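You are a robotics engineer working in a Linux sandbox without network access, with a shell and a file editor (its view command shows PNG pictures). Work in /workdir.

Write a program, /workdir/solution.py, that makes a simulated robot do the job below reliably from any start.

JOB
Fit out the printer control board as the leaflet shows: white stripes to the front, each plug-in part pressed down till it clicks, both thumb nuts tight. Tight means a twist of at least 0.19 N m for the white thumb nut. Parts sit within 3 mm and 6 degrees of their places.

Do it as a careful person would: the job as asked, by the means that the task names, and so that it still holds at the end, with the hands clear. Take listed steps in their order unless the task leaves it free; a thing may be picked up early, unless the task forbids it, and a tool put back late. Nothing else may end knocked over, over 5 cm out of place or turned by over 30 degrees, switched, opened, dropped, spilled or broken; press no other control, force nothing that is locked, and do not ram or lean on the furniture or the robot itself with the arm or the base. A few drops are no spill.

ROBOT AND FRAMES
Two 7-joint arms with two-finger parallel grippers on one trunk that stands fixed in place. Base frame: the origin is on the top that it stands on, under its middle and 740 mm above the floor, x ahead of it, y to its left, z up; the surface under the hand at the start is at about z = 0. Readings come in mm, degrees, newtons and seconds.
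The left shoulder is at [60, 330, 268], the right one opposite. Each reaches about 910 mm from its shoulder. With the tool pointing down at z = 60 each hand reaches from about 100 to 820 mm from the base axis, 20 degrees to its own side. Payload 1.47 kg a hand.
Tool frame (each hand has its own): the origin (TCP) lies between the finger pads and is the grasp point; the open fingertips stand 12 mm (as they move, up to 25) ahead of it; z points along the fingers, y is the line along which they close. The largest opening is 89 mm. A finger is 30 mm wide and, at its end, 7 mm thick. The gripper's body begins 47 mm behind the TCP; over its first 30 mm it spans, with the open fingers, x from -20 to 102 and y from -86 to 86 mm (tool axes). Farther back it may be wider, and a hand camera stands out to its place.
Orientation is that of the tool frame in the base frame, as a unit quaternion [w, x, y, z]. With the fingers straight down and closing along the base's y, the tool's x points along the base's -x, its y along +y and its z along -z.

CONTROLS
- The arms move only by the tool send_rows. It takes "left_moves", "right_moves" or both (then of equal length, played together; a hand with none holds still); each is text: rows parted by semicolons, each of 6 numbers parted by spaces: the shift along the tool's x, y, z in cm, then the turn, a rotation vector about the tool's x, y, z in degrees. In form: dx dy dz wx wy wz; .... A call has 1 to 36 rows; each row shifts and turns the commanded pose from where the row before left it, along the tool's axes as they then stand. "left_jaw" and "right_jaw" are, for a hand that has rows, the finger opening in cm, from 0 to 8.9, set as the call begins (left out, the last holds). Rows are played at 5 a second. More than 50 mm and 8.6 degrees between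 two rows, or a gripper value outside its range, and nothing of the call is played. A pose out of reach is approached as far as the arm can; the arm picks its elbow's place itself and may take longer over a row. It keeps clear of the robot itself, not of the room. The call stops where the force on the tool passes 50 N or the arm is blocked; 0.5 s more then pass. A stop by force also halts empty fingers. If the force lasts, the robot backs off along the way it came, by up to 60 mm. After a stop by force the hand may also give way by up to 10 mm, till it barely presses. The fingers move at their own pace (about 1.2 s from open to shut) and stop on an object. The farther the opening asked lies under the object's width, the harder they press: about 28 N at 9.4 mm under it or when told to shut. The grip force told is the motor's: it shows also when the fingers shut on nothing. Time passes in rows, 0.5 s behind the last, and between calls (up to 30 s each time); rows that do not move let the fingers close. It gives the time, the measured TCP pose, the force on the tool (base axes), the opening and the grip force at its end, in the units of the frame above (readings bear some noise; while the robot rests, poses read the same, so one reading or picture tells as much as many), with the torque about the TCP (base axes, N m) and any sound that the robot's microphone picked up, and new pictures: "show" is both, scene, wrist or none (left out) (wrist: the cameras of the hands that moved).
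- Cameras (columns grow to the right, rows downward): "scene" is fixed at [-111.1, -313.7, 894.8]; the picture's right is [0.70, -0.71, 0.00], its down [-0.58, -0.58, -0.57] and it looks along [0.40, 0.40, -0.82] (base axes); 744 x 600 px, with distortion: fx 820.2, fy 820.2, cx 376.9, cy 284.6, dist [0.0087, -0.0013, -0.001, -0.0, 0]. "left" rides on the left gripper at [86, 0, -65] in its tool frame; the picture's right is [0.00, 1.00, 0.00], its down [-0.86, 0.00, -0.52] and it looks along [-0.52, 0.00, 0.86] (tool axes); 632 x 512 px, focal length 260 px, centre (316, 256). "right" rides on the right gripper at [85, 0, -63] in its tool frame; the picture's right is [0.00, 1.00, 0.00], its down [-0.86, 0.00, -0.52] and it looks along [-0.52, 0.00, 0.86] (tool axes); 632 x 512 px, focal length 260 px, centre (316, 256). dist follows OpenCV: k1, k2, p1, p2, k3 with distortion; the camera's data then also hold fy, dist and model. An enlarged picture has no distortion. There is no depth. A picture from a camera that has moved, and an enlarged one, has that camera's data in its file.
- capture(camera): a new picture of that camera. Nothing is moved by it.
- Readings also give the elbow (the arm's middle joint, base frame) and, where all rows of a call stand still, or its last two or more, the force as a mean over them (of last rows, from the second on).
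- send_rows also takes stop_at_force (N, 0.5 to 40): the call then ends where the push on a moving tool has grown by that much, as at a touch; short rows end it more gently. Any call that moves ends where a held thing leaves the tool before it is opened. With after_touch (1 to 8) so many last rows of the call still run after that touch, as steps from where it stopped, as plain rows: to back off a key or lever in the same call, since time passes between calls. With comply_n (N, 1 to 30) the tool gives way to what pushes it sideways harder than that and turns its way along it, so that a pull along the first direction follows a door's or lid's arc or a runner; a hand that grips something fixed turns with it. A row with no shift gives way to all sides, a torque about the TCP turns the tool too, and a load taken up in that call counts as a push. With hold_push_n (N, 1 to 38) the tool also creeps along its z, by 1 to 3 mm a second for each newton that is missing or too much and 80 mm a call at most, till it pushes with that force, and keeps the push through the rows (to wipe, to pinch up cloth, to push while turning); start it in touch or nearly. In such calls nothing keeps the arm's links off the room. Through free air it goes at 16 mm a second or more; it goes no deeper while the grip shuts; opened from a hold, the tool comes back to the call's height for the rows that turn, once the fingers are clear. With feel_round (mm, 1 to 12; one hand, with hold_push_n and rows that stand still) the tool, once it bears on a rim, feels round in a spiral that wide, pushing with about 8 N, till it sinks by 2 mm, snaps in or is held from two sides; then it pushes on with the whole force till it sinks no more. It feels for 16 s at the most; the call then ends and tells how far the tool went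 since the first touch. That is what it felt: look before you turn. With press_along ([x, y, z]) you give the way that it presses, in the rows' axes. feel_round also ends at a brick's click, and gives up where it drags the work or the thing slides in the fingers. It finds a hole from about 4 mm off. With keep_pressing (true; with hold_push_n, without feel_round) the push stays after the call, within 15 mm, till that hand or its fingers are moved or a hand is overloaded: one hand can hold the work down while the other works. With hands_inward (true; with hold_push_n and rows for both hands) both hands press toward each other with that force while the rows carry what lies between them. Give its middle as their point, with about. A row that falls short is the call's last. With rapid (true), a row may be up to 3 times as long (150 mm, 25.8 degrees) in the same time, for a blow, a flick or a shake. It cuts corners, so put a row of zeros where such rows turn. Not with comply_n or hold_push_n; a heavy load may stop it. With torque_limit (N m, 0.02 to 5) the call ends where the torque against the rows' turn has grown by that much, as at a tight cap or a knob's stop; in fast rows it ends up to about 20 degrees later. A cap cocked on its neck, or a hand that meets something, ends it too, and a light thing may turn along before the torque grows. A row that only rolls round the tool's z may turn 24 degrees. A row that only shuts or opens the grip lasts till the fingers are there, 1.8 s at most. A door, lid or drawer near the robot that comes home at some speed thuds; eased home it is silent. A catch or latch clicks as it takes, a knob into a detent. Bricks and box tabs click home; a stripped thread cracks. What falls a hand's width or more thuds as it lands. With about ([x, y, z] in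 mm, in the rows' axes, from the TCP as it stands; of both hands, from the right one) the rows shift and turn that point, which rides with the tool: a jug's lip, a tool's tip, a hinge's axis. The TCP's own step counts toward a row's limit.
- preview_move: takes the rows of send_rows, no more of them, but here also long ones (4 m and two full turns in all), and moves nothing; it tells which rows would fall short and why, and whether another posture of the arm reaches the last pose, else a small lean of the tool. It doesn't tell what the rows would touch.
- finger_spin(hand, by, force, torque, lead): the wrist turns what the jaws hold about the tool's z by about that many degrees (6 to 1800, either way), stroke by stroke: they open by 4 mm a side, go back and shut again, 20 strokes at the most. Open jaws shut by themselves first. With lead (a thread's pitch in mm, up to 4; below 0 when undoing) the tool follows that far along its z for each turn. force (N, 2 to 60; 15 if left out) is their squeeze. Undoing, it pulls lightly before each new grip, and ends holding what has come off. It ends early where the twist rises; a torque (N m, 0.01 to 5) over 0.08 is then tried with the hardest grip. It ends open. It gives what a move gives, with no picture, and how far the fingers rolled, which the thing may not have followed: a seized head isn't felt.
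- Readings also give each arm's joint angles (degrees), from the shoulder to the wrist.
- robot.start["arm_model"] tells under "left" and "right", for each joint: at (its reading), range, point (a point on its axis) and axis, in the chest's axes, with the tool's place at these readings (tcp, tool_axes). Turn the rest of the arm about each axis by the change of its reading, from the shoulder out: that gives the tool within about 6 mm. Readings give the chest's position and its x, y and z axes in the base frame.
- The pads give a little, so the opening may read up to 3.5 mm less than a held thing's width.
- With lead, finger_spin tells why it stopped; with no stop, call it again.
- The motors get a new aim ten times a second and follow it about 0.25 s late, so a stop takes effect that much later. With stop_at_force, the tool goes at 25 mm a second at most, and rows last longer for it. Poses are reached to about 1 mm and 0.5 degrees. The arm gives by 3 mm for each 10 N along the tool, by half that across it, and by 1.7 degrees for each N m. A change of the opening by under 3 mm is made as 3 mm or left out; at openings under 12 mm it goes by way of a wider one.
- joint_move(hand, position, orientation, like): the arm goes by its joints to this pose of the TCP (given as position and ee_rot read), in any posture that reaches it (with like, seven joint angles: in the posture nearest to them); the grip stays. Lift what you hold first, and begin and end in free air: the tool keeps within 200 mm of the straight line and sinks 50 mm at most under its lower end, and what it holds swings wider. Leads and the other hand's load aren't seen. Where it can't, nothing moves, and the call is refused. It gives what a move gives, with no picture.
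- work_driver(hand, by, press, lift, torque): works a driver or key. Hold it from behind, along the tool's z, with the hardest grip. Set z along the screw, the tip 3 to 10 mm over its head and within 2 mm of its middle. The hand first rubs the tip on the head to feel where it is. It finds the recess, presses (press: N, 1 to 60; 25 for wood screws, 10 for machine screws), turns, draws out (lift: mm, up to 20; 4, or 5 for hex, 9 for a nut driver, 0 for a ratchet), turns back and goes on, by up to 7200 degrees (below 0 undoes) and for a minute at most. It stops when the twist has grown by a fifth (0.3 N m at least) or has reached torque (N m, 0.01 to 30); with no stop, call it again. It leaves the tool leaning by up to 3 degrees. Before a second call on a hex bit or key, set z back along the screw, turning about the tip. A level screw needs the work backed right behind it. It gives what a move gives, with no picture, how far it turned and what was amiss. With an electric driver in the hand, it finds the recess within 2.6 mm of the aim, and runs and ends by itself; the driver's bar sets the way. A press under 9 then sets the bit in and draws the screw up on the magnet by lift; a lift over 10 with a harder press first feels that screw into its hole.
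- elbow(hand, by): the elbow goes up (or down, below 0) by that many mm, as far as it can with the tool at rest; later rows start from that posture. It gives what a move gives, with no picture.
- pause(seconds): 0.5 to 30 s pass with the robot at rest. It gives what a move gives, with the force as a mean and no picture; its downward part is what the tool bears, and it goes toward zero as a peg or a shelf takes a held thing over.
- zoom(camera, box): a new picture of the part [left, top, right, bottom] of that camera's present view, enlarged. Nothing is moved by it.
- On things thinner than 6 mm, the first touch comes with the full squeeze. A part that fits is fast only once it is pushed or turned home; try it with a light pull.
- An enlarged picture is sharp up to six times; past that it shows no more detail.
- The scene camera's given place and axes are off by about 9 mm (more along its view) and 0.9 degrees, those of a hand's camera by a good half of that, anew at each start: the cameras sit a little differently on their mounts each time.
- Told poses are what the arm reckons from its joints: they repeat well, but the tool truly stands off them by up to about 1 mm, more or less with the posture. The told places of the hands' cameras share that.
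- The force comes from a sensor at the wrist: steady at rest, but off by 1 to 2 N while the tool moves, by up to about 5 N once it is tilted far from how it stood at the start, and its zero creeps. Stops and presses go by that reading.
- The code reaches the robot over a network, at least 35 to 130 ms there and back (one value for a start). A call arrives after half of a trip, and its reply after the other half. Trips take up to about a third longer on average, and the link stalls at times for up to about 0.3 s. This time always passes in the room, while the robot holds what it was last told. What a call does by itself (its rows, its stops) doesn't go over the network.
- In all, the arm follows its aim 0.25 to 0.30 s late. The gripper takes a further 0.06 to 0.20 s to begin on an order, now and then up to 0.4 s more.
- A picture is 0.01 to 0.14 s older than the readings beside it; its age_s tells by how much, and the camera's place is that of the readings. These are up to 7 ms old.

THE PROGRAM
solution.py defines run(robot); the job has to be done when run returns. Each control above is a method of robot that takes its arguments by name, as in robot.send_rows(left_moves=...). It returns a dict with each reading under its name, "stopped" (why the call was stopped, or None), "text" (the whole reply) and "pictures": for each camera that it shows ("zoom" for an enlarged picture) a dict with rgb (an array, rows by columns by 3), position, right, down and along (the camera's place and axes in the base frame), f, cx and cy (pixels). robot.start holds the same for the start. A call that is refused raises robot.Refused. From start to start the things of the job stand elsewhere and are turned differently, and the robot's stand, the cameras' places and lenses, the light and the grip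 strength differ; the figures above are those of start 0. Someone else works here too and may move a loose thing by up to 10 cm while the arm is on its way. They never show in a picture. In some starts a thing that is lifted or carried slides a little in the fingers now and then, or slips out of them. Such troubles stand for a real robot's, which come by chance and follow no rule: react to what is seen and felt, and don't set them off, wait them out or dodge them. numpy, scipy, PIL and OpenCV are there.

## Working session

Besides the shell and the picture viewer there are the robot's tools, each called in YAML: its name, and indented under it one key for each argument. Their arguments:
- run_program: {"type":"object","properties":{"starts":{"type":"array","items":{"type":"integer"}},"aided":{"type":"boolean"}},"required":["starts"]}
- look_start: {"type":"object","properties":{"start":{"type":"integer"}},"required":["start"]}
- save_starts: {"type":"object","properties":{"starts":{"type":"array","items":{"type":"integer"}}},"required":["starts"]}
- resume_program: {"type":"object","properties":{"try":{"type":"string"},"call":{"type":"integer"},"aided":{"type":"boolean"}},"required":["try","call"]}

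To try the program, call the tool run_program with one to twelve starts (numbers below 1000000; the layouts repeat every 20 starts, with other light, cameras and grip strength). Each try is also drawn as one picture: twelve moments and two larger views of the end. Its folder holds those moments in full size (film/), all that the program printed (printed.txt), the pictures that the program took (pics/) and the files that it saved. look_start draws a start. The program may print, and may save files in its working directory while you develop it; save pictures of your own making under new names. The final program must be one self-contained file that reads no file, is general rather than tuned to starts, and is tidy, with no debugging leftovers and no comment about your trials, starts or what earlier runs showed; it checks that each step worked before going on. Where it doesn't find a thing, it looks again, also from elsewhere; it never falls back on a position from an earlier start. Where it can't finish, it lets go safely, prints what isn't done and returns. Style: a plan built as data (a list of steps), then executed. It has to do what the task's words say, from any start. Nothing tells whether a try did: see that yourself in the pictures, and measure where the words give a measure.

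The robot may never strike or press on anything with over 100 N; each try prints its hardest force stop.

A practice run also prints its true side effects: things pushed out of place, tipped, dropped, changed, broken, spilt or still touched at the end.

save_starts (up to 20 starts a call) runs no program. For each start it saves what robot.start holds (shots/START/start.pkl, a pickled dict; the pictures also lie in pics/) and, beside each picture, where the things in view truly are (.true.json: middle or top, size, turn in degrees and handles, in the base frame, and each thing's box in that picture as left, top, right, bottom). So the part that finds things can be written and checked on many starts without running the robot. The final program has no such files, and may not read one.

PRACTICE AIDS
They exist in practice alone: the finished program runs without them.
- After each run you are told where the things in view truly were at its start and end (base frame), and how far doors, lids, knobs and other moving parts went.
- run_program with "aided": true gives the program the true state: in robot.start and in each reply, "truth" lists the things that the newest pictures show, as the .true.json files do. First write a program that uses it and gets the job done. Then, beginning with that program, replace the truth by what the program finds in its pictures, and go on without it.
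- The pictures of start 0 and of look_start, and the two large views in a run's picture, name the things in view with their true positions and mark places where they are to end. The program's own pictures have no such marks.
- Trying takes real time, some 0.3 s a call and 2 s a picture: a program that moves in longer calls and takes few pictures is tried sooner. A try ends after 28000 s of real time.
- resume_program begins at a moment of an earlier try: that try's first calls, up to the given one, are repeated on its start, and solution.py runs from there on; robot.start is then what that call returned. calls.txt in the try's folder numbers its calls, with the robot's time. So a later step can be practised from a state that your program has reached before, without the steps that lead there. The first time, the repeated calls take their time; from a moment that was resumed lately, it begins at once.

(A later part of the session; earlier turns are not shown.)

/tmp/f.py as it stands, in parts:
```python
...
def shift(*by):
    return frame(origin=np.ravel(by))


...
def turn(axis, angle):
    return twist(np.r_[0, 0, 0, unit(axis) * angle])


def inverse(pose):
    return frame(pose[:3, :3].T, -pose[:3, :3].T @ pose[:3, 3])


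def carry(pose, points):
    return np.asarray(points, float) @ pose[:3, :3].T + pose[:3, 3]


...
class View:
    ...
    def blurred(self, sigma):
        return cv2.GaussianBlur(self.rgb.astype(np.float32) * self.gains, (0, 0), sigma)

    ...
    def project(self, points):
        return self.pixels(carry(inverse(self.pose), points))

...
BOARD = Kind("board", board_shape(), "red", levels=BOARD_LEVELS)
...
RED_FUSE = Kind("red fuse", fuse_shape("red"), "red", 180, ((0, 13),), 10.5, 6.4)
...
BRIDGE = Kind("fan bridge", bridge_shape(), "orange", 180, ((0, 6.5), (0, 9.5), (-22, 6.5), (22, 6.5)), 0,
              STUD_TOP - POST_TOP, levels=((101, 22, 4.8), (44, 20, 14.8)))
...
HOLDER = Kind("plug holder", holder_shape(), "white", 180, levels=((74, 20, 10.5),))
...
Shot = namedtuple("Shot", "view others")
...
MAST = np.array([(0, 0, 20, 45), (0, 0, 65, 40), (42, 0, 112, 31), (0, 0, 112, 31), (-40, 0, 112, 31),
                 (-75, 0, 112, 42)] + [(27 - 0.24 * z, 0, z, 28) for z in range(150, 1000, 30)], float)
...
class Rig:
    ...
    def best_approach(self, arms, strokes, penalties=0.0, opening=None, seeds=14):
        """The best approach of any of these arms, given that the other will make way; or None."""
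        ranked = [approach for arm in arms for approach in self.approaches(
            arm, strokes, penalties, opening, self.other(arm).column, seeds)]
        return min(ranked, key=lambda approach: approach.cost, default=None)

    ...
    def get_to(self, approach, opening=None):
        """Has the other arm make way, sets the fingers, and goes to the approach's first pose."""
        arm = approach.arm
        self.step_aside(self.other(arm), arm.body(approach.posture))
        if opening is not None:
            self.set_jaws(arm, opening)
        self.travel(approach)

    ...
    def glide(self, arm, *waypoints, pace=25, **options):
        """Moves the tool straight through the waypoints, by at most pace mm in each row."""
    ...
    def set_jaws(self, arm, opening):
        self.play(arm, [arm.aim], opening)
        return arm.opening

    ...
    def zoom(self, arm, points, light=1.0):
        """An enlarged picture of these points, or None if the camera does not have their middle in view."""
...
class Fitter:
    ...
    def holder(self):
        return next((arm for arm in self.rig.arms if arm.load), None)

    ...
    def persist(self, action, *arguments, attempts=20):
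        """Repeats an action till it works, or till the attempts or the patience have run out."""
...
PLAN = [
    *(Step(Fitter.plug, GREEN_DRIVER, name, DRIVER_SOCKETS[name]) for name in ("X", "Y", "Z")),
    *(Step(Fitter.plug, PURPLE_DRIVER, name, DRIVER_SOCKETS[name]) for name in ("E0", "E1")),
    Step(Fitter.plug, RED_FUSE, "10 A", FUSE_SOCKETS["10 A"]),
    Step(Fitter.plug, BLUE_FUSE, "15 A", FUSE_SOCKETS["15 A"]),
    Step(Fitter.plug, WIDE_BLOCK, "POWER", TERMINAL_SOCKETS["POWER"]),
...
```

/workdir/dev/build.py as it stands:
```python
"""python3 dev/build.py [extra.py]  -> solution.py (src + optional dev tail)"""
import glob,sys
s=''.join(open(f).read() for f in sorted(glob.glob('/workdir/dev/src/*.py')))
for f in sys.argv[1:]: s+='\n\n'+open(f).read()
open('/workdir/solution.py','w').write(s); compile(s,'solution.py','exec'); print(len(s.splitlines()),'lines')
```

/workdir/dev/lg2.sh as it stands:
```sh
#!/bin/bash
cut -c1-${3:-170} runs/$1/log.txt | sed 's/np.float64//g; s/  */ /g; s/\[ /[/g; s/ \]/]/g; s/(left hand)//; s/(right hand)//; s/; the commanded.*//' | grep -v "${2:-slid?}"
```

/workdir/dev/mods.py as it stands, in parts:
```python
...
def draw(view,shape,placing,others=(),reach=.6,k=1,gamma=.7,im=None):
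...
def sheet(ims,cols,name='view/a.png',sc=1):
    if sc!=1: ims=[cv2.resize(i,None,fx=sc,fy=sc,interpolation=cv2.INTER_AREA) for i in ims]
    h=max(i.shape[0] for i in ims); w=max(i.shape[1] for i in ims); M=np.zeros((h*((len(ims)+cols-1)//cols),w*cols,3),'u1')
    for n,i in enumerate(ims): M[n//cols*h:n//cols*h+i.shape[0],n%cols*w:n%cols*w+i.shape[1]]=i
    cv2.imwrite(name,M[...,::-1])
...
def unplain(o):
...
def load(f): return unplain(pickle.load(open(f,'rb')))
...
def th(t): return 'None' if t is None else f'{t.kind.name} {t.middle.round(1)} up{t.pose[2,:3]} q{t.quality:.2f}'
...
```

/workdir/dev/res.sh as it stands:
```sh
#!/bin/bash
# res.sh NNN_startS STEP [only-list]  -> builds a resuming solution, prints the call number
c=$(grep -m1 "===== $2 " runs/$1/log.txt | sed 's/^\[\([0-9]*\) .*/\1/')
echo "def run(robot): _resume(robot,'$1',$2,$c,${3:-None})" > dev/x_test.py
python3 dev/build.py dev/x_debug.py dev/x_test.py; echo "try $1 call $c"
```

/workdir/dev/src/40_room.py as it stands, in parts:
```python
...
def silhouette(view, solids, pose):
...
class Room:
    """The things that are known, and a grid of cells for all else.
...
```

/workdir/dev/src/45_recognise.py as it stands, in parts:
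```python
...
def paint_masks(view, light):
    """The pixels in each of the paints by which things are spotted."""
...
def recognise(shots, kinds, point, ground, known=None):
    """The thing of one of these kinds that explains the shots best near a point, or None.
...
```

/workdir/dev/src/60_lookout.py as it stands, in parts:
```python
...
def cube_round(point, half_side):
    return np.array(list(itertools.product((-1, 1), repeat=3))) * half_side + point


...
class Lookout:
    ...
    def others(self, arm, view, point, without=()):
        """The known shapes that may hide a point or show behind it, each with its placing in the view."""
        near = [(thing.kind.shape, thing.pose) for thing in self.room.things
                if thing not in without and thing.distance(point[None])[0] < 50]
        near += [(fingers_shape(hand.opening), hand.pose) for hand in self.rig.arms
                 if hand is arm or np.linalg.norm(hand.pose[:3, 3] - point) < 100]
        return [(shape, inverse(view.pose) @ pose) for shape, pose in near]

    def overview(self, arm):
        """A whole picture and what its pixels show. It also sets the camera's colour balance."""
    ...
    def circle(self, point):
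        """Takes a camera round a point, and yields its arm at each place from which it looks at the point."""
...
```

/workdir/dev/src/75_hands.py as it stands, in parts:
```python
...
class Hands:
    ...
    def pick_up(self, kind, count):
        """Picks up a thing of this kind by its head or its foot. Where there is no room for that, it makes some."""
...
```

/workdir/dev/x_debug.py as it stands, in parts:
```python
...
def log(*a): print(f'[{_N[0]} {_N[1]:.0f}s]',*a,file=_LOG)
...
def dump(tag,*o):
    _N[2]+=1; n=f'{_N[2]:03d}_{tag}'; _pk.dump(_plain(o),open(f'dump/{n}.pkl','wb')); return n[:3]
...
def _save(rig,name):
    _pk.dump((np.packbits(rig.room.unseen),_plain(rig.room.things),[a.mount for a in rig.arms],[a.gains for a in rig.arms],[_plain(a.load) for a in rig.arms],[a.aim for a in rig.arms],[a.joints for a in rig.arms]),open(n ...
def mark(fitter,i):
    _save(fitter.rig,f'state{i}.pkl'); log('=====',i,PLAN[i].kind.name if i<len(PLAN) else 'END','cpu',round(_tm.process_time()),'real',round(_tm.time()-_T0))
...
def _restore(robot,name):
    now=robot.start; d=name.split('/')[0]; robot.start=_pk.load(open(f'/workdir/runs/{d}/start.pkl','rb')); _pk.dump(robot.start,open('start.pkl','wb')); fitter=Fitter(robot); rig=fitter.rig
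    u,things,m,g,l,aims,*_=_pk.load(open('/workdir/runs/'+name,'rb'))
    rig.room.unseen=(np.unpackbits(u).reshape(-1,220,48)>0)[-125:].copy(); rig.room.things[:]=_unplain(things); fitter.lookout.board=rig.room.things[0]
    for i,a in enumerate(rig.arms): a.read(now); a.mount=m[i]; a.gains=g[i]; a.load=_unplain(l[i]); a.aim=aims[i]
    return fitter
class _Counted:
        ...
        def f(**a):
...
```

View /workdir/view/a.png

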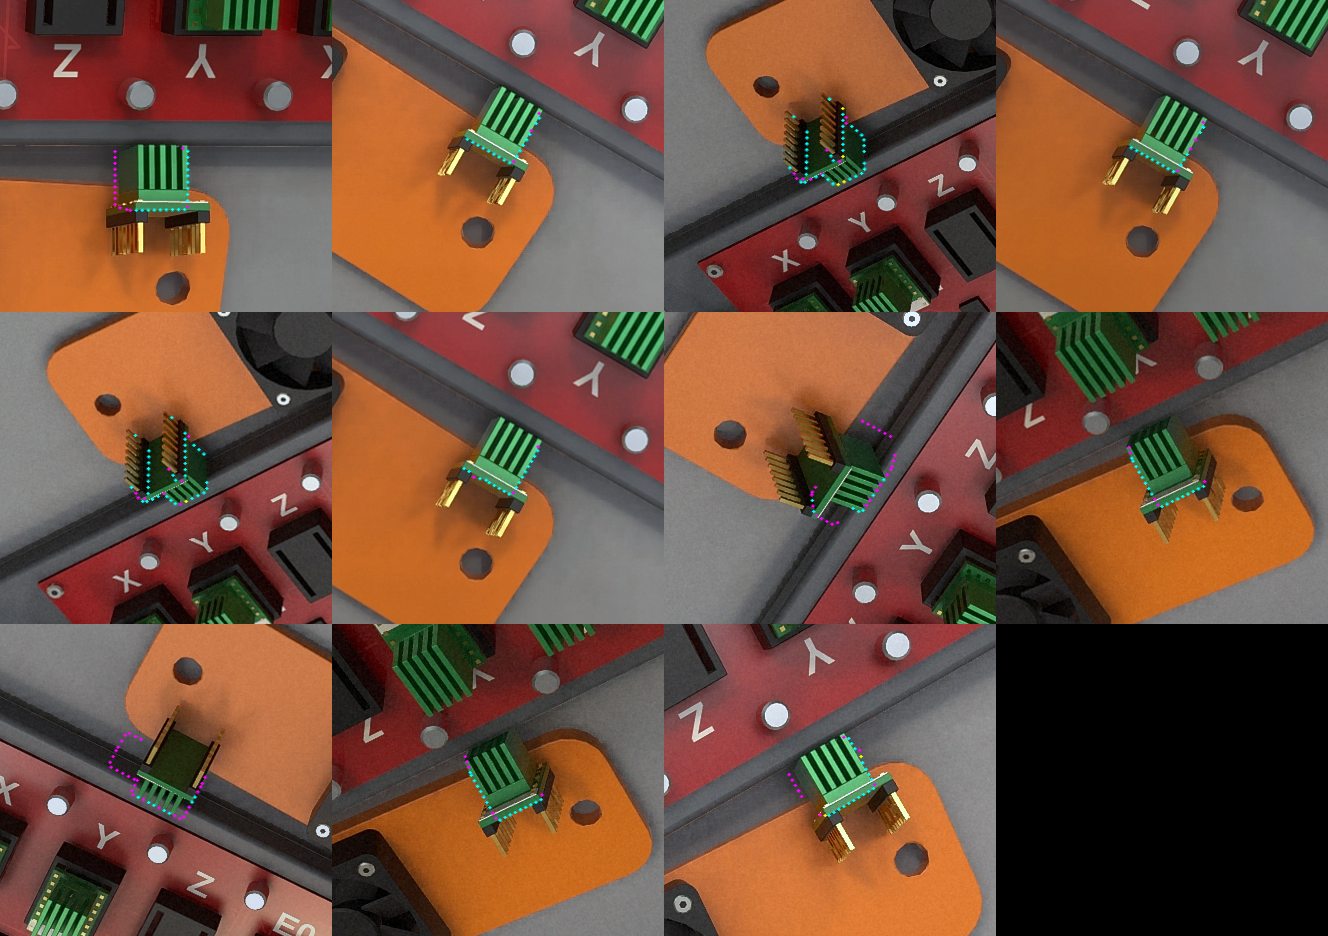

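```bash
cd /workdir; dev/res.sh 052_start47 5; c=$(grep -m1 "===== 5 " runs/052_start47/log.txt | sed 's/^\[\([0-9]*\) .*/\1/'); cat > dev/x_test.py <<E
def _drop(f,kind,flat,at):
    rig=f.rig; t=max((t for t in f.room.things if t.kind is flat),key=lambda t:t.quality); p=carry(t.pose,at)
    while not f.holder(): f.persist(f.hands.pick_up,kind,1)
    arm=f.holder(); m=carry(arm.pose,arm.load.middle)
    strokes=[[shift(p+Z*h)@turn(Z,y)@shift(-m)@arm.pose for h in (70,0)] for y in range(0,360,30)]
    a=rig.best_approach([arm],strokes); rig.get_to(a); rig.glide(arm,a.poses[1],pace=8,stop_at_force=5)
    arm.load=None; rig.set_jaws(arm,arm.opening+12); rig.glide(arm,shift(0,0,70)@arm.aim); f.room.last_seen[kind]=p*(1,1,0); log('DROPPED',kind.name,p)
def run(robot):
    try:
        robot=_Counted(robot,$c); f=_restore(robot,'052_start47/state5.pkl')
        for i,flat,at in ((5,BRIDGE,(65,0,14)),(6,HOLDER,(0,8,20)),(7,BRIDGE,(-24,0,28)),(8,HOLDER,(-20,0,22))):
            step=PLAN[i]; mark(f,i); _drop(f,step.kind,flat,at); f.persist(step.action,f,step.kind,1,step.place,attempts=12)
        print('ok')
    except Exception: log('CRASH',_tb.format_exc()[-700:]); print('stopped')
E
python3 dev/build.py dev/x_debug.py dev/x_test.py
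```

```text
2379 lines
try 052_start47 call 390
2392 lines
```

resume_program:
  try: "052_start47"
  call: 390

```text
start 47: the program ran to its end; ended at 702 s after 115 calls; force stops 0; side effects: none; picture: runs/055_start47/film.png
truly, at the start (base frame, mm): orange fan bridge middle [477.0, 38.0, 8.0], turned -81.0 degrees; green motor driver middle [466.0, 243.0, 7.0], turned -117.0 degrees; green motor driver middle [258.0, 262.0, 7.0], turned -47.0 degrees; green motor driver middle [329.0, 256.0, 7.0], turned 27.0 degrees; purple motor driver middle [248.0, 83.0, 7.0], turned -20.0 degrees; purple motor driver middle [458.0, 310.0, 7.0], turned -7.0 degrees; blue radio module middle [393.0, 305.0, 7.0], turned -139.0 degrees; red fuse middle [418.0, -225.0, 3.0], turned 70.0 degrees; blue fuse middle [266.0, 143.0, 3.0], turned -93.0 degrees; wide terminal block middle [472.0, -195.0, 6.0], turned -89.0 degrees; narrow terminal block middle [210.0, -90.0, 6.0], turned 31.0 degrees; white thumb nut middle [402.0, -57.0, 8.0], turned -136.0 degrees; white thumb nut middle [476.0, -108.0, 8.0], turned -129.0 degrees; white plug holder middle [290.0, -120.0, 5.0], turned -90.0 degrees; leaflet middle [634.0, 80.0, 133.0], turned -90.0 degrees; clogged drive shaft middle [305.0, -330.0, 39.0], turned -90.0 degrees
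truly, at the end (base frame, mm): orange fan bridge middle [477.0, 36.0, 8.0], turned -80.0 degrees; green motor driver middle [375.0, 80.0, 27.0], turned -90.0 degrees; green motor driver middle [375.0, 136.0, 27.0], turned -90.0 degrees; green motor driver middle [375.0, 108.0, 27.0], turned -90.0 degrees; purple motor driver middle [375.0, 24.0, 27.0], turned -90.0 degrees; purple motor driver middle [375.0, 52.0, 27.0], turned -90.0 degrees; blue radio module middle [393.0, 305.0, 7.0], turned -139.0 degrees; red fuse middle [328.0, 143.0, 24.0], turned 90.0 degrees; blue fuse middle [243.0, 101.0, 3.0], turned -74.0 degrees; wide terminal block middle [472.0, -195.0, 6.0], turned -89.0 degrees; narrow terminal block middle [210.0, -90.0, 6.0], turned 31.0 degrees; white thumb nut middle [402.0, -57.0, 8.0], turned -136.0 degrees; white thumb nut middle [476.0, -108.0, 8.0], turned -129.0 degrees; white plug holder middle [290.0, -120.0, 5.0], turned -90.0 degrees; leaflet middle [634.0, 80.0, 133.0], turned -90.0 degrees; teal filament spool middle [365.0, 435.0, 84.0], turned 0.0 degrees
stopped
```

```bash
cd /workdir; dev/lg2.sh 055_start47 "slid?\|twins\| on it\|reply\| load \|closed\|above\|in?\|pressed\|meet\|in place" 125 | head -90
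```

```text
[390 0s] ===== 5 red fuse cpu 1 real 245
[397 542s] rec 001 1 [418. -225.] -> red fuse [417.4 -224.4 2.6] up[0. 1. 0.] q0.97
[397 542s] pick right [0. 23.2 -5. 69.28 69.28 -69.28] [19. 13.] 6
[407 561s] DROPPED red fuse [465.75 102.42 14.]
[411 564s] rec 003 1 [378. -13.] -> red fuse [376.4 -8.2 30.2] up[-1. 0. 0.] q0.00
[412 564s] rec 004 1 [460. 101.] -> red fuse [460.4 100.1 7.4] up[-0. 1. -0.] q0.96
[413 564s] rec 005 1 [461. 2.] -> red fuse [459.2 18.5 24.3] up[0. -0. -1.] q0.02
[414 564s] rec 006 1 [495. 22.] -> red fuse [483.9 36.5 24.3] up[0. 0. -1.] q0.07
[415 564s] rec 007 1 [489. 57.] -> red fuse [477.7 53.2 17.4] up[0. 1. 0.] q0.00
[419 571s] rec 008 1 [476. 38.] -> fan bridge [476.3 36.2 7.4] up[0. -0. 1.] q0.77
[420 571s] rec 009 2 [460. 100.] -> red fuse [459.4 100.5 7.4] up[-0. 1. -0.] q0.89
[421 571s] rec 010 1 [486. 72.] -> red fuse [477. 80.5 24.3] up[0. -0. -1.] q0.02
[422 571s] rec 011 1 [489. 57.] -> red fuse [482.3 74.7 25.2] up[0.08 0.11 -0.99] q0.04
[428 583s] rec 012 2 [476. 36.] -> fan bridge [477.9 36.1 7.4] up[0. 0. 1.] q0.74
[429 583s] rec 013 3 [459. 101.] -> red fuse [461. 101. 7.4] up[0. 1. -0.] q0.78
[430 583s] rec 014 1 [495. 65.] -> red fuse [499.2 50. 24.3] up[-0. 0. -1.] q0.03
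[431 583s] rec 015 1 [464. 33.] -> red fuse [476.7 39.2 24.9] up[0.04 -0.16 -0.99] q0.06
[432 583s] rec 016 1 [483. 37.] -> red fuse [495.1 42.8 24.3] up[-0. 0. -1.] q0.04
[437 595s] rec 017 3 [461. 101.] -> red fuse [460.8 100.7 7.4] up[0. 1. -0.] q0.92
[437 595s] pick left [0. 27.82 16.95 55.84 -55.84 76.87] [19. 10.1] 3
[442 604s] put down left [188.3 68.3 2.9]
[452 624s] POSTURE [53.3 3. 19.1 139.9 -1.6 37. -151.4] [64.67 2.96 7.78 139.66 -0.49 37.27 -152.0
[454 624s] rec 019 1 [195. 75.] -> red fuse [193.8 74.6 2.6] up[0. 1. -0.] q0.96
[454 624s] pick right [0. 23.2 -5. 69.28 69.28 -69.28] [19. 13.] 6
[487 682s] felt [0.41 0.69 2.09 -0.48 0.27 0.78] [5.5 2.2 7.6]
[491 685s] left at [0.28 0.61 -1.1 -0.16 0.59 -0.03] [3.7 -2.2 3.9]
[494 688s] ===== 6 blue fuse cpu 25 real 354
[499 693s] rec 026 1 [266. 142.] -> blue fuse [265.6 142.6 2.6] up[0. 1. -0.] q0.86
[499 693s] pick right [0. 23.2 -5. 69.28 69.28 -69.28] [19. 13.] 6
[505 702s] TROUBLE the blue fuse slipped out of the fingers
[505 702s] CRASH if all(self.swing(arm, posture, pose) for posture, pose in zip(path[1:], poses)):
 ~~~^^^^^^^^^^^^^^^^^^^^^^^^^^^^^^^^^^^^^^^^^^^^^^^^^^^^^^^^^^^^^^^^^^^^^^^^^^
 File "solution.py", line 1232, in <genexpr>
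 if all(self.swing(arm, posture, pose) for posture, pose in zip(path[1:], poses)):
 ~~~~~~~~~~^^^^^^^^^^^^^^^^^^^^
 File "solution.py", line 1212, in swing
 like=posture.tolist())
 File "solution.py", line 1111, in call
 raise Trouble(f"the {kind.name} slipped out of the fingers")
<run_path>.Trouble: the blue fuse slipped out of the fingers
```

```bash
cd /workdir; sed -i 's/_drop(f,step.kind,flat,at);/f.persist(_drop,f,step.kind,flat,at);/; s/while not f.holder(): f.persist(f.hands.pick_up,kind,1)/while not f.holder(): f.hands.pick_up(kind,1)/; s/((5,BRIDGE,(65,0,14)),/((5,BRIDGE,(24,0,24)),/' dev/x_test.py; python3 dev/build.py dev/x_debug.py dev/x_test.py
```

```text
2392 lines
```

resume_program:
  try: "052_start47"
  call: 390

```text
start 47: the program ran to its end; ended at 1144 s after 408 calls; force stops 0; side effects: none; picture: runs/056_start47/film.png
truly, at the start (base frame, mm): orange fan bridge middle [477.0, 38.0, 8.0], turned -81.0 degrees; green motor driver middle [466.0, 243.0, 7.0], turned -117.0 degrees; green motor driver middle [258.0, 262.0, 7.0], turned -47.0 degrees; green motor driver middle [329.0, 256.0, 7.0], turned 27.0 degrees; purple motor driver middle [248.0, 83.0, 7.0], turned -20.0 degrees; purple motor driver middle [458.0, 310.0, 7.0], turned -7.0 degrees; blue radio module middle [393.0, 305.0, 7.0], turned -139.0 degrees; red fuse middle [418.0, -225.0, 3.0], turned 70.0 degrees; blue fuse middle [266.0, 143.0, 3.0], turned -93.0 degrees; wide terminal block middle [472.0, -195.0, 6.0], turned -89.0 degrees; narrow terminal block middle [210.0, -90.0, 6.0], turned 31.0 degrees; white thumb nut middle [402.0, -57.0, 8.0], turned -136.0 degrees; white thumb nut middle [476.0, -108.0, 8.0], turned -129.0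 degrees; white plug holder middle [290.0, -120.0, 5.0], turned -90.0 degrees; leaflet middle [634.0, 80.0, 133.0], turned -90.0 degrees; clogged drive shaft middle [305.0, -330.0, 39.0], turned -90.0 degrees
truly, at the end (base frame, mm): orange fan bridge middle [477.0, 38.0, 8.0], turned -81.0 degrees; green motor driver middle [375.0, 80.0, 27.0], turned -90.0 degrees; green motor driver middle [375.0, 136.0, 27.0], turned -90.0 degrees; green motor driver middle [375.0, 108.0, 27.0], turned -90.0 degrees; purple motor driver middle [375.0, 24.0, 27.0], turned -90.0 degrees; purple motor driver middle [375.0, 52.0, 27.0], turned -90.0 degrees; blue radio module middle [393.0, 305.0, 7.0], turned -139.0 degrees; red fuse middle [328.0, 143.0, 24.0], turned 91.0 degrees; blue fuse middle [328.0, 114.0, 24.0], turned 90.0 degrees; wide terminal block middle [328.0, 83.0, 25.0], turned -90.0 degrees; narrow terminal block middle [328.0, 56.0, 25.0], turned -90.0 degrees; white thumb nut middle [402.0, -57.0, 8.0], turned -136.0 degrees; white thumb nut middle [476.0, -108.0, 8.0], turned -129.0 degrees; white plug holder middle [290.0, -120.0, 5.0], turned -90.0 degrees; leaflet middle [634.0, 80.0, 133.0], turned -90.0 degrees; teal filament spool middle [365.0, 435.0, 84.0], turned 0.0 degrees
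ok
```

```bash
cd /workdir; dev/lg2.sh 056_start47 "slid?\|twins\| on it\|reply\| load \|closed\|above\|in?\|pressed\|meet\|in place\|q0.[012]\|POSTURE\|felt" 115 | head -70
```

```text
[390 0s] ===== 5 red fuse cpu 1 real 1
[397 542s] rec 001 1 [418. -225.] -> red fuse [417.2 -224.5 2.6] up[0. 1. 0.] q0.97
[397 542s] pick right [0. 23.2 -5. 69.28 69.28 -69.28] [19. 13.] 6
[407 562s] DROPPED red fuse [472.23 61.94 24.]
[411 565s] rec 004 1 [480. 61.] -> red fuse [473.4 60.7 17.4] up[0. 1. 0.] q0.91
[419 572s] rec 009 1 [476. 38.] -> fan bridge [476.3 38. 7.4] up[-0. 0. 1.] q0.86
[420 572s] rec 010 2 [473. 61.] -> red fuse [472.1 61.4 17.4] up[0. 1. 0.] q0.86
[428 582s] rec 014 2 [476. 38.] -> fan bridge [475.9 38.3 7.4] up[-0. -0. 1.] q0.80
[429 582s] rec 015 3 [472. 61.] -> red fuse [471.4 61.1 17.4] up[-0. 1. -0.] q0.84
[430 582s] rec 016 1 [495. 66.] -> None
[431 582s] rec 017 1 [502. 19.] -> None
[437 596s] rec 018 3 [471. 61.] -> red fuse [472.3 61.4 17.4] up[-0. 1. -0.] q0.86
[437 596s] pick right [0. 24.61 10.56 68.06 68.06 -70.06] [19. 26.8] 6
[442 604s] put down right [188.3 93.3 2.9]
[451 616s] rec 020 1 [195. 100.] -> red fuse [195.1 98.9 2.6] up[0. 1. -0.] q0.96
[451 616s] pick right [0. 23.2 -5. 69.28 69.28 -69.28] [19. 13.] 6
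[490 677s] left at [-0.05 -0.26 -1.12 -0.95 -0.07 0.93] [2. -3.4 2.5]
[493 680s] ===== 6 blue fuse cpu 24 real 103
[499 686s] rec 028 1 [266. 142.] -> blue fuse [265.9 142.5 2.6] up[0. 1. -0.] q0.86
[499 686s] pick right [0. 23.2 -5. 69.28 69.28 -69.28] [19. 13.] 6
[508 702s] DROPPED blue fuse [282.34 -119.71 20.]
[514 708s] rec 031 1 [288. -118.] -> blue fuse [286.6 -117.1 13.1] up[0. 1. -0.] q0.86
[518 713s] rec 032 1 [290. -120.] -> plug holder [289.7 -120.5 5.3] up[0. -0. 1.] q0.99
[519 713s] rec 033 2 [287. -117.] -> blue fuse [289. -117. 13.1] up[0. 1. 0.] q0.87
[524 724s] rec 034 2 [290. -120.] -> plug holder [289.4 -121. 5.3] up[-0. -0. 1.] q0.92
[525 724s] rec 035 3 [289. -117.] -> blue fuse [288.3 -117.9 13.1] up[-0. 1. -0.] q0.87
[530 738s] rec 036 3 [288. -118.] -> blue fuse [290.8 -116.2 13.1] up[0. 1. -0.] q0.64
[530 738s] rec 037 1 [288. -118.] -> blue fuse [290.9 -116.1 13.1] up[0. 1. 0.] q0.92
[530 738s] pick left [0. 24.48 12.63 70.02 -70.02 68.81] [19. 29.2] 6
[535 753s] put down left [379.48 -225. 2.9]
[536 756s] TROUBLE the blue fuse slipped out of the fingers
[541 760s] rec 040 1 [538. -110.] -> plug holder [610.9 -97. 7.8] up[-0.03 0.01 1.] q0.39
[543 760s] rec 042 1 [307. -152.] -> blue fuse [308.9 -151.4 13.1] up[-0. 1. 0.] q0.91
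[548 768s] rec 044 3 [289. -121.] -> plug holder [289.8 -120. 5.3] up[-0. -0. 1.] q0.92
[549 768s] rec 045 2 [309. -151.] -> blue fuse [307.8 -151.4 13.1] up[-0. 1. -0.] q0.91
[554 776s] rec 046 3 [290. -120.] -> plug holder [289.9 -119.9 5.3] up[-0. -0. 1.] q0.91
[555 776s] rec 047 3 [308. -151.] -> blue fuse [307.7 -151.3 13.1] up[-0. 1. -0.] q0.70
[560 785s] rec 048 3 [290. -120.] -> plug holder [290.4 -119.9 5.3] up[0. 0. 1.] q0.93
[561 785s] rec 049 3 [308. -151.] -> blue fuse [308.1 -151.2 13.1] up[0. 1. 0.] q0.82
[566 795s] rec 050 3 [290. -120.] -> plug holder [289.5 -119.9 5.3] up[-0. -0. 1.] q0.87
[567 795s] rec 051 3 [308. -151.] -> blue fuse [307.4 -151.1 13.1] up[0. 1. -0.] q0.94
[571 802s] rec 052 3 [289. -120.] -> plug holder [289.6 -120.2 5.3] up[0. 0. 1.] q0.85
[572 802s] rec 053 3 [307. -151.] -> blue fuse [307.5 -151.9 13.1] up[-0. 1. -0.] q0.93
[579 818s] rec 054 3 [307. -152.] -> blue fuse [307.9 -151.7 13.1] up[-0. 1. -0.] q0.92
[579 818s] pick left [0. 24.41 9.81 68.9 68.9 -69.53] [19. 29.6] 6
[584 828s] put down left [376.7 -218.3 2.9]
[593 839s] rec 056 1 [370. -225.] -> blue fuse [369.8 -225.1 2.6] up[0. 1. 0.] q0.93
[593 839s] pick left [0. 23.2 -5. 69.28 69.28 -69.28] [19. 13.] 6
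[638 912s] left at [0.1 -0.68 -0.96 -0.12 -0.6 0.12] [1. 2. 4.4]
[641 915s] ===== 7 wide terminal block cpu 93 real 289
[646 920s] rec 064 1 [471. -195.] -> wide terminal block [471.2 -195. 6.2] up[0. 1. -0.] q0.98
[646 920s] pick right [0. 19.52 -2.5 69.28 69.28 -69.28] [22. 46.7] 6
[656 938s] DROPPED wide terminal block [479.76 14.58 28.]
[660 941s] rec 066 1 [482. 14.] -> wide terminal block [478.7 15.1 21.] up[0. 1. 0.] q0.94
[664 948s] rec 067 2 [479. 15.] -> wide terminal block [479.1 15.6 21.] up[0. 1. 0.] q0.96
[664 948s] pick right [0. 20.32 -2.5 69.28 69.28 -69.28] [22. 43.3] 6
[698 994s] left at [0.44 -0.04 -0.05 0.24 -0.4 -0.1] [0.7 -0.7 4.1]
[701 997s] ===== 8 narrow terminal block cpu 109 real 347
[705 1000s] rec 073 1 [209. -91.] -> narrow terminal block [210. -89.7 6.] up[1. 0. 0.] q0.99
[705 1000s] pick left [19.78 -0.01 -2.5 127.28 0. -127.28] [12.5 44.3] 6
[714 1016s] TROUBLE the narrow terminal block slipped out of the fingers
[725 1028s] rec 077 1 [304. -106.] -> narrow terminal block [302.6 -107.1 16.5] up[-1. 0. 0.] q0.99
[731 1043s] rec 078 2 [303. -107.] -> narrow terminal block [302.1 -106.5 16.5] up[-1. 0. -0.] q0.90
[731 1043s] pick right [-20.58 -0.01 -2.5 0. 90. 0.] [12.5 40.9] 6
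[740 1063s] DROPPED narrow terminal block [289.56 -140.19 22.]
[745 1069s] rec 080 1 [290. -141.] -> narrow terminal block [288.3 -139.2 16.5] up[-1. -0. 0.] q0.94
[751 1079s] rec 082 2 [288. -139.] -> narrow terminal block [288. -139.3 16.5] up[-1. 0. -0.] q0.88
[751 1079s] pick right [-20.58 -0.01 -2.5 0. 90. 0.] [12.5 40.9] 6
[795 1141s] left at [0.15 0.36 -0.01 0.34 -0.18 0.12] [1. -1.1 3.9]
```

```bash
cd /workdir; cat > dev/x_drop.py <<'E'
def _drop(f,kind,flat,at):
    rig=f.rig; t=max((t for t in f.room.things if t.kind is flat),key=lambda t:t.quality); p=carry(t.pose,at)
    while not f.holder(): f.hands.pick_up(kind,1)
    arm=f.holder(); m=carry(arm.pose,arm.load.middle)
    strokes=[[shift(p+Z*h)@turn(Z,y)@shift(-m)@arm.pose for h in (70,0)] for y in range(0,360,30)]
    a=rig.best_approach([arm],strokes); rig.get_to(a); rig.glide(arm,a.poses[1],pace=8,stop_at_force=5)
    arm.load=None; rig.set_jaws(arm,arm.opening+12); rig.glide(arm,shift(0,0,70)@arm.aim); f.room.last_seen[kind]=p*(1,1,0); log('DROPPED',kind.name,p)
E
cat > dev/x_test.py <<'E'
def run(robot):
    try:
        robot=_Counted(robot,390); f=_restore(robot,'052_start47/state5.pkl')
        f.persist(_drop,f,RED_FUSE,BOARD,(-50,-12,40)); _save(f.rig,'state90.pkl'); log('===== 90 ')
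        for arm in f.lookout.circle(f.lookout.board.middle):
            o=f.lookout.overview(arm); p=carry(f.lookout.board.pose,(-50,-12,15)); v=f.rig.zoom(arm,cube_round(p,30))
            dump('over',o.view,o.table,o.hidden,o.light.astype('f2'),v,f.lookout.others(arm,v,p))
        print('ok')
    except Exception: log('CRASH',_tb.format_exc()[-700:]); print('stopped')
E
python3 dev/build.py dev/x_debug.py dev/x_drop.py dev/x_test.py
```

```text
2396 lines
```

resume_program:
  try: "052_start47"
  call: 390

```text
start 47: the program ran to its end; ended at 588 s after 41 calls; force stops 0; side effects: none; picture: runs/057_start47/film.png
truly, at the start (base frame, mm): orange fan bridge middle [477.0, 38.0, 8.0], turned -81.0 degrees; green motor driver middle [466.0, 243.0, 7.0], turned -117.0 degrees; green motor driver middle [258.0, 262.0, 7.0], turned -47.0 degrees; green motor driver middle [329.0, 256.0, 7.0], turned 27.0 degrees; purple motor driver middle [248.0, 83.0, 7.0], turned -20.0 degrees; purple motor driver middle [458.0, 310.0, 7.0], turned -7.0 degrees; blue radio module middle [393.0, 305.0, 7.0], turned -139.0 degrees; red fuse middle [418.0, -225.0, 3.0], turned 70.0 degrees; blue fuse middle [266.0, 143.0, 3.0], turned -93.0 degrees; wide terminal block middle [472.0, -195.0, 6.0], turned -89.0 degrees; narrow terminal block middle [210.0, -90.0, 6.0], turned 31.0 degrees; white thumb nut middle [402.0, -57.0, 8.0], turned -136.0 degrees; white thumb nut middle [476.0, -108.0, 8.0], turned -129.0 degrees; white plug holder middle [290.0, -120.0, 5.0], turned -90.0 degrees; leaflet middle [634.0, 80.0, 133.0], turned -90.0 degrees; clogged drive shaft middle [305.0, -330.0, 39.0], turned -90.0 degrees
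truly, at the end (base frame, mm): orange fan bridge middle [477.0, 38.0, 8.0], turned -81.0 degrees; green motor driver middle [375.0, 80.0, 27.0], turned -90.0 degrees; green motor driver middle [375.0, 136.0, 27.0], turned -90.0 degrees; green motor driver middle [375.0, 108.0, 27.0], turned -90.0 degrees; purple motor driver middle [375.0, 24.0, 27.0], turned -90.0 degrees; purple motor driver middle [375.0, 52.0, 27.0], turned -90.0 degrees; blue radio module middle [393.0, 305.0, 7.0], turned -139.0 degrees; red fuse middle [351.0, 121.0, 15.0], turned -119.0 degrees; blue fuse middle [266.0, 143.0, 3.0], turned -93.0 degrees; wide terminal block middle [472.0, -195.0, 6.0], turned -89.0 degrees; narrow terminal block middle [210.0, -90.0, 6.0], turned 31.0 degrees; white thumb nut middle [402.0, -57.0, 8.0], turned -136.0 degrees; white thumb nut middle [476.0, -108.0, 8.0], turned -129.0 degrees; teal filament spool middle [365.0, 435.0, 84.0], turned 0.0 degrees; white plug holder middle [290.0, -120.0, 5.0], turned -90.0 degrees; ball bearing middle [324.0, 535.0, 15.0], turned -90.0 degrees
ok
```

```bash
cd /workdir; cat > /tmp/t.py <<'E'
import sys; sys.path.insert(0,'/workdir/dev')
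from mods import *
d=sys.argv[1]
st=pickle.load(open(f'runs/{d}/state90.pkl','rb')); room=Room(MAST); room.things=[unplain(t) for t in st[1]]; board=room.things[0]
ims=[];a=[];b=[]
for f in sorted(glob.glob(f'runs/{d}/dump/*over*')):
    ov,table,hidden,light,v,oth=load(f); oth=[tuple(x) for x in oth]; light=light.astype('f4')
    logs=np.log(ov.blurred(0.6)/light+10); red=logs[...,0]-logs[...,2]
    reg=silhouette(ov,BOARD.shape.solids[1:2],board.pose)&paint_masks(ov,light)['red']
    c=ov.project(board.middle).astype(int); crop=lambda im:cv2.resize(im[c[1]-75:c[1]+75,c[0]-75:c[0]+75],(300,300),interpolation=0)
    g=np.clip(128+(red-np.median(red[reg]))*250,0,255).astype('u1')*reg
    a.append(crop((ov.rgb*ov.gains).clip(0,255).astype('u1'))); b.append(crop(np.dstack([g]*3).astype('u1')))
    t=recognise([Shot(v,oth)],[RED_FUSE],np.r_[np.array(sys.argv[2:4],float),10],room.ground); print(th(t),t and round(t.weight))
    ims.append(cv2.resize((draw(v,t.kind.shape,inverse(v.pose)@t.pose,oth,gamma=.9) if t else v.rgb)[56:456,116:516],(300,300)))
sheet(a+b+ims,len(a))
E
python3 /tmp/t.py 057_start47 343 130
```

```text
red fuse [351.  120.5  14.5] up[0. 1. 0.] q0.92 406
red fuse [341.6 117.5  14.5] up[0. 1. 0.] q0.15 517
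red fuse [357.8 125.4  20.8] up[ 0.29  0.87 -0.4 ] q0.10 115
red fuse [351.3 121.1  14.5] up[ 0.  1. -0.] q0.94 376
red fuse [348.9 121.2  14.5] up[-0.  1. -0.] q0.74 299
```

View /workdir/view/a.png

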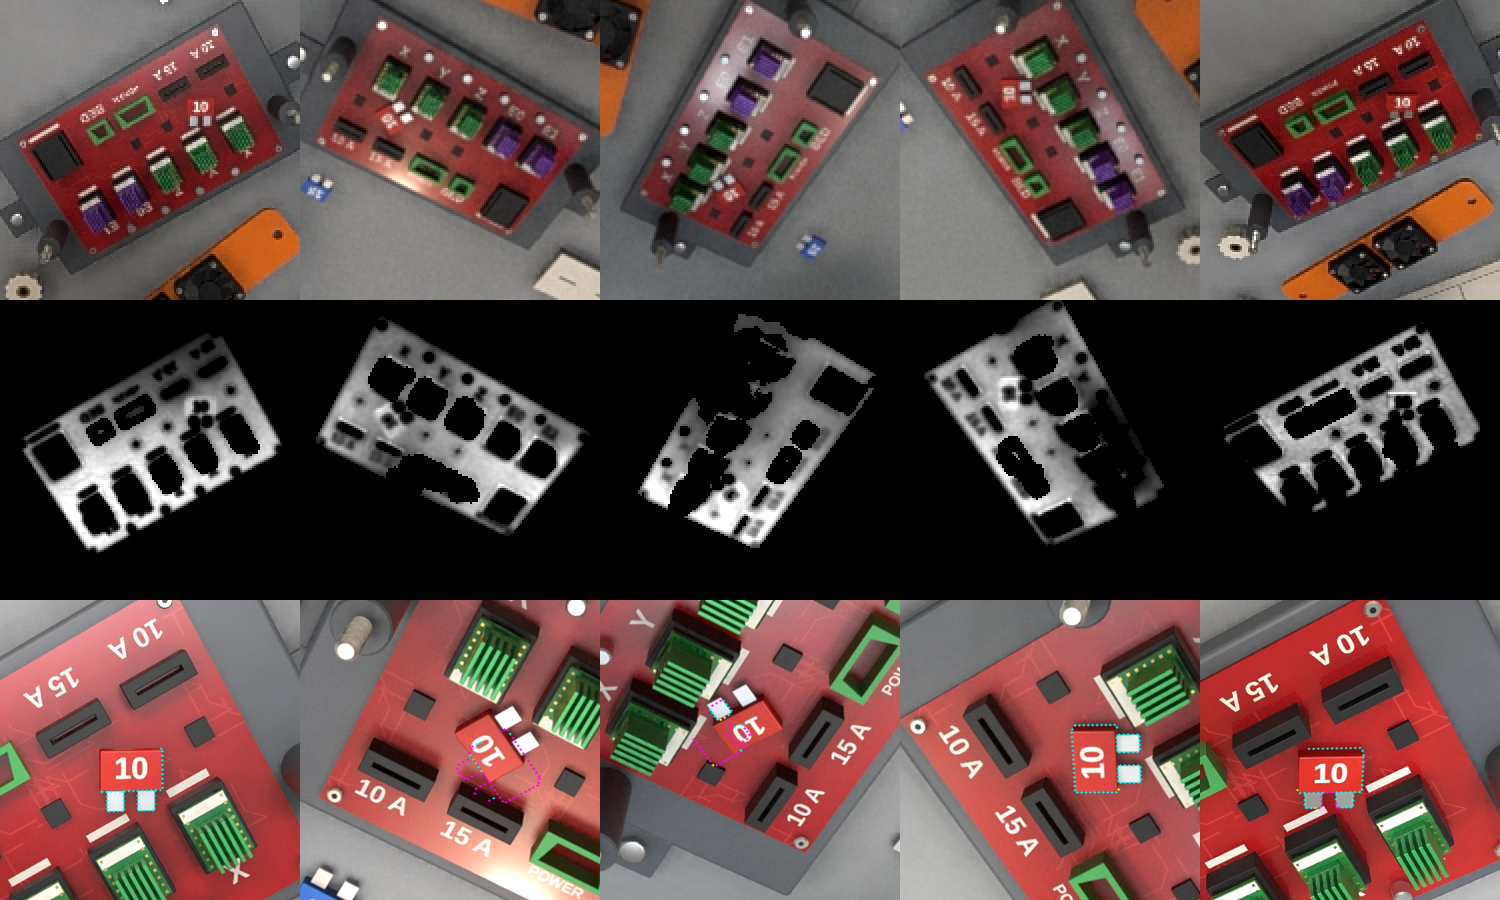

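```bash
cd /workdir; ls dev/src; wc -l dev/src/*; python3 dev/final.py /tmp/f.py
```

```text
00_head.py
10_solids.py
20_vision.py
30_catalogue.py
40_room.py
45_recognise.py
50_arms.py
60_lookout.py
70_grips.py
75_hands.py
80_fitting.py
90_plan.py
   114 dev/src/00_head.py
    96 dev/src/10_solids.py
   184 dev/src/20_vision.py
   172 dev/src/30_catalogue.py
   203 dev/src/40_room.py
   218 dev/src/45_recognise.py
   346 dev/src/50_arms.py
   313 dev/src/60_lookout.py
    96 dev/src/70_grips.py
   299 dev/src/75_hands.py
   221 dev/src/80_fitting.py
    38 dev/src/90_plan.py
  2300 total
unused local tighten _count
2273 lines; 0 over 120; []
```

```bash
cd /workdir; grep -n "class Lookout" -r dev/src; cat /tmp/t.py; cat dev/x_drop.py; cat dev/x_test.py
```

```text
dev/src/60_lookout.py:20:class Lookout:
import sys; sys.path.insert(0,'/workdir/dev')
from mods import *
d=sys.argv[1]
st=pickle.load(open(f'runs/{d}/state90.pkl','rb')); room=Room(MAST); room.things=[unplain(t) for t in st[1]]; board=room.things[0]
ims=[];a=[];b=[]
for f in sorted(glob.glob(f'runs/{d}/dump/*over*')):
    ov,table,hidden,light,v,oth=load(f); oth=[tuple(x) for x in oth]; light=light.astype('f4')
    logs=np.log(ov.blurred(0.6)/light+10); red=logs[...,0]-logs[...,2]
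    reg=silhouette(ov,BOARD.shape.solids[1:2],board.pose)&paint_masks(ov,light)['red']
    c=ov.project(board.middle).astype(int); crop=lambda im:cv2.resize(im[c[1]-75:c[1]+75,c[0]-75:c[0]+75],(300,300),interpolation=0)
    g=np.clip(128+(red-np.median(red[reg]))*250,0,255).astype('u1')*reg
    a.append(crop((ov.rgb*ov.gains).clip(0,255).astype('u1'))); b.append(crop(np.dstack([g]*3).astype('u1')))
    t=recognise([Shot(v,oth)],[RED_FUSE],np.r_[np.array(sys.argv[2:4],float),10],room.ground); print(th(t),t and round(t.weight))
    ims.append(cv2.resize((draw(v,t.kind.shape,inverse(v.pose)@t.pose,oth,gamma=.9) if t else v.rgb)[56:456,116:516],(300,300)))
sheet(a+b+ims,len(a))
def _drop(f,kind,flat,at):
    rig=f.rig; t=max((t for t in f.room.things if t.kind is flat),key=lambda t:t.quality); p=carry(t.pose,at)
    while not f.holder(): f.hands.pick_up(kind,1)
    arm=f.holder(); m=carry(arm.pose,arm.load.middle)
    strokes=[[shift(p+Z*h)@turn(Z,y)@shift(-m)@arm.pose for h in (70,0)] for y in range(0,360,30)]
    a=rig.best_approach([arm],strokes); rig.get_to(a); rig.glide(arm,a.poses[1],pace=8,stop_at_force=5)
    arm.load=None; rig.set_jaws(arm,arm.opening+12); rig.glide(arm,shift(0,0,70)@arm.aim); f.room.last_seen[kind]=p*(1,1,0); log('DROPPED',kind.name,p)
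def run(robot):
    try:
        robot=_Counted(robot,390); f=_restore(robot,'052_start47/state5.pkl')
        f.persist(_drop,f,RED_FUSE,BOARD,(-50,-12,40)); _save(f.rig,'state90.pkl'); log('===== 90 ')
        for arm in f.lookout.circle(f.lookout.board.middle):
            o=f.lookout.overview(arm); p=carry(f.lookout.board.pose,(-50,-12,15)); v=f.rig.zoom(arm,cube_round(p,30))
            dump('over',o.view,o.table,o.hidden,o.light.astype('f2'),v,f.lookout.others(arm,v,p))
        print('ok')
    except Exception: log('CRASH',_tb.format_exc()[-700:]); print('stopped')
```

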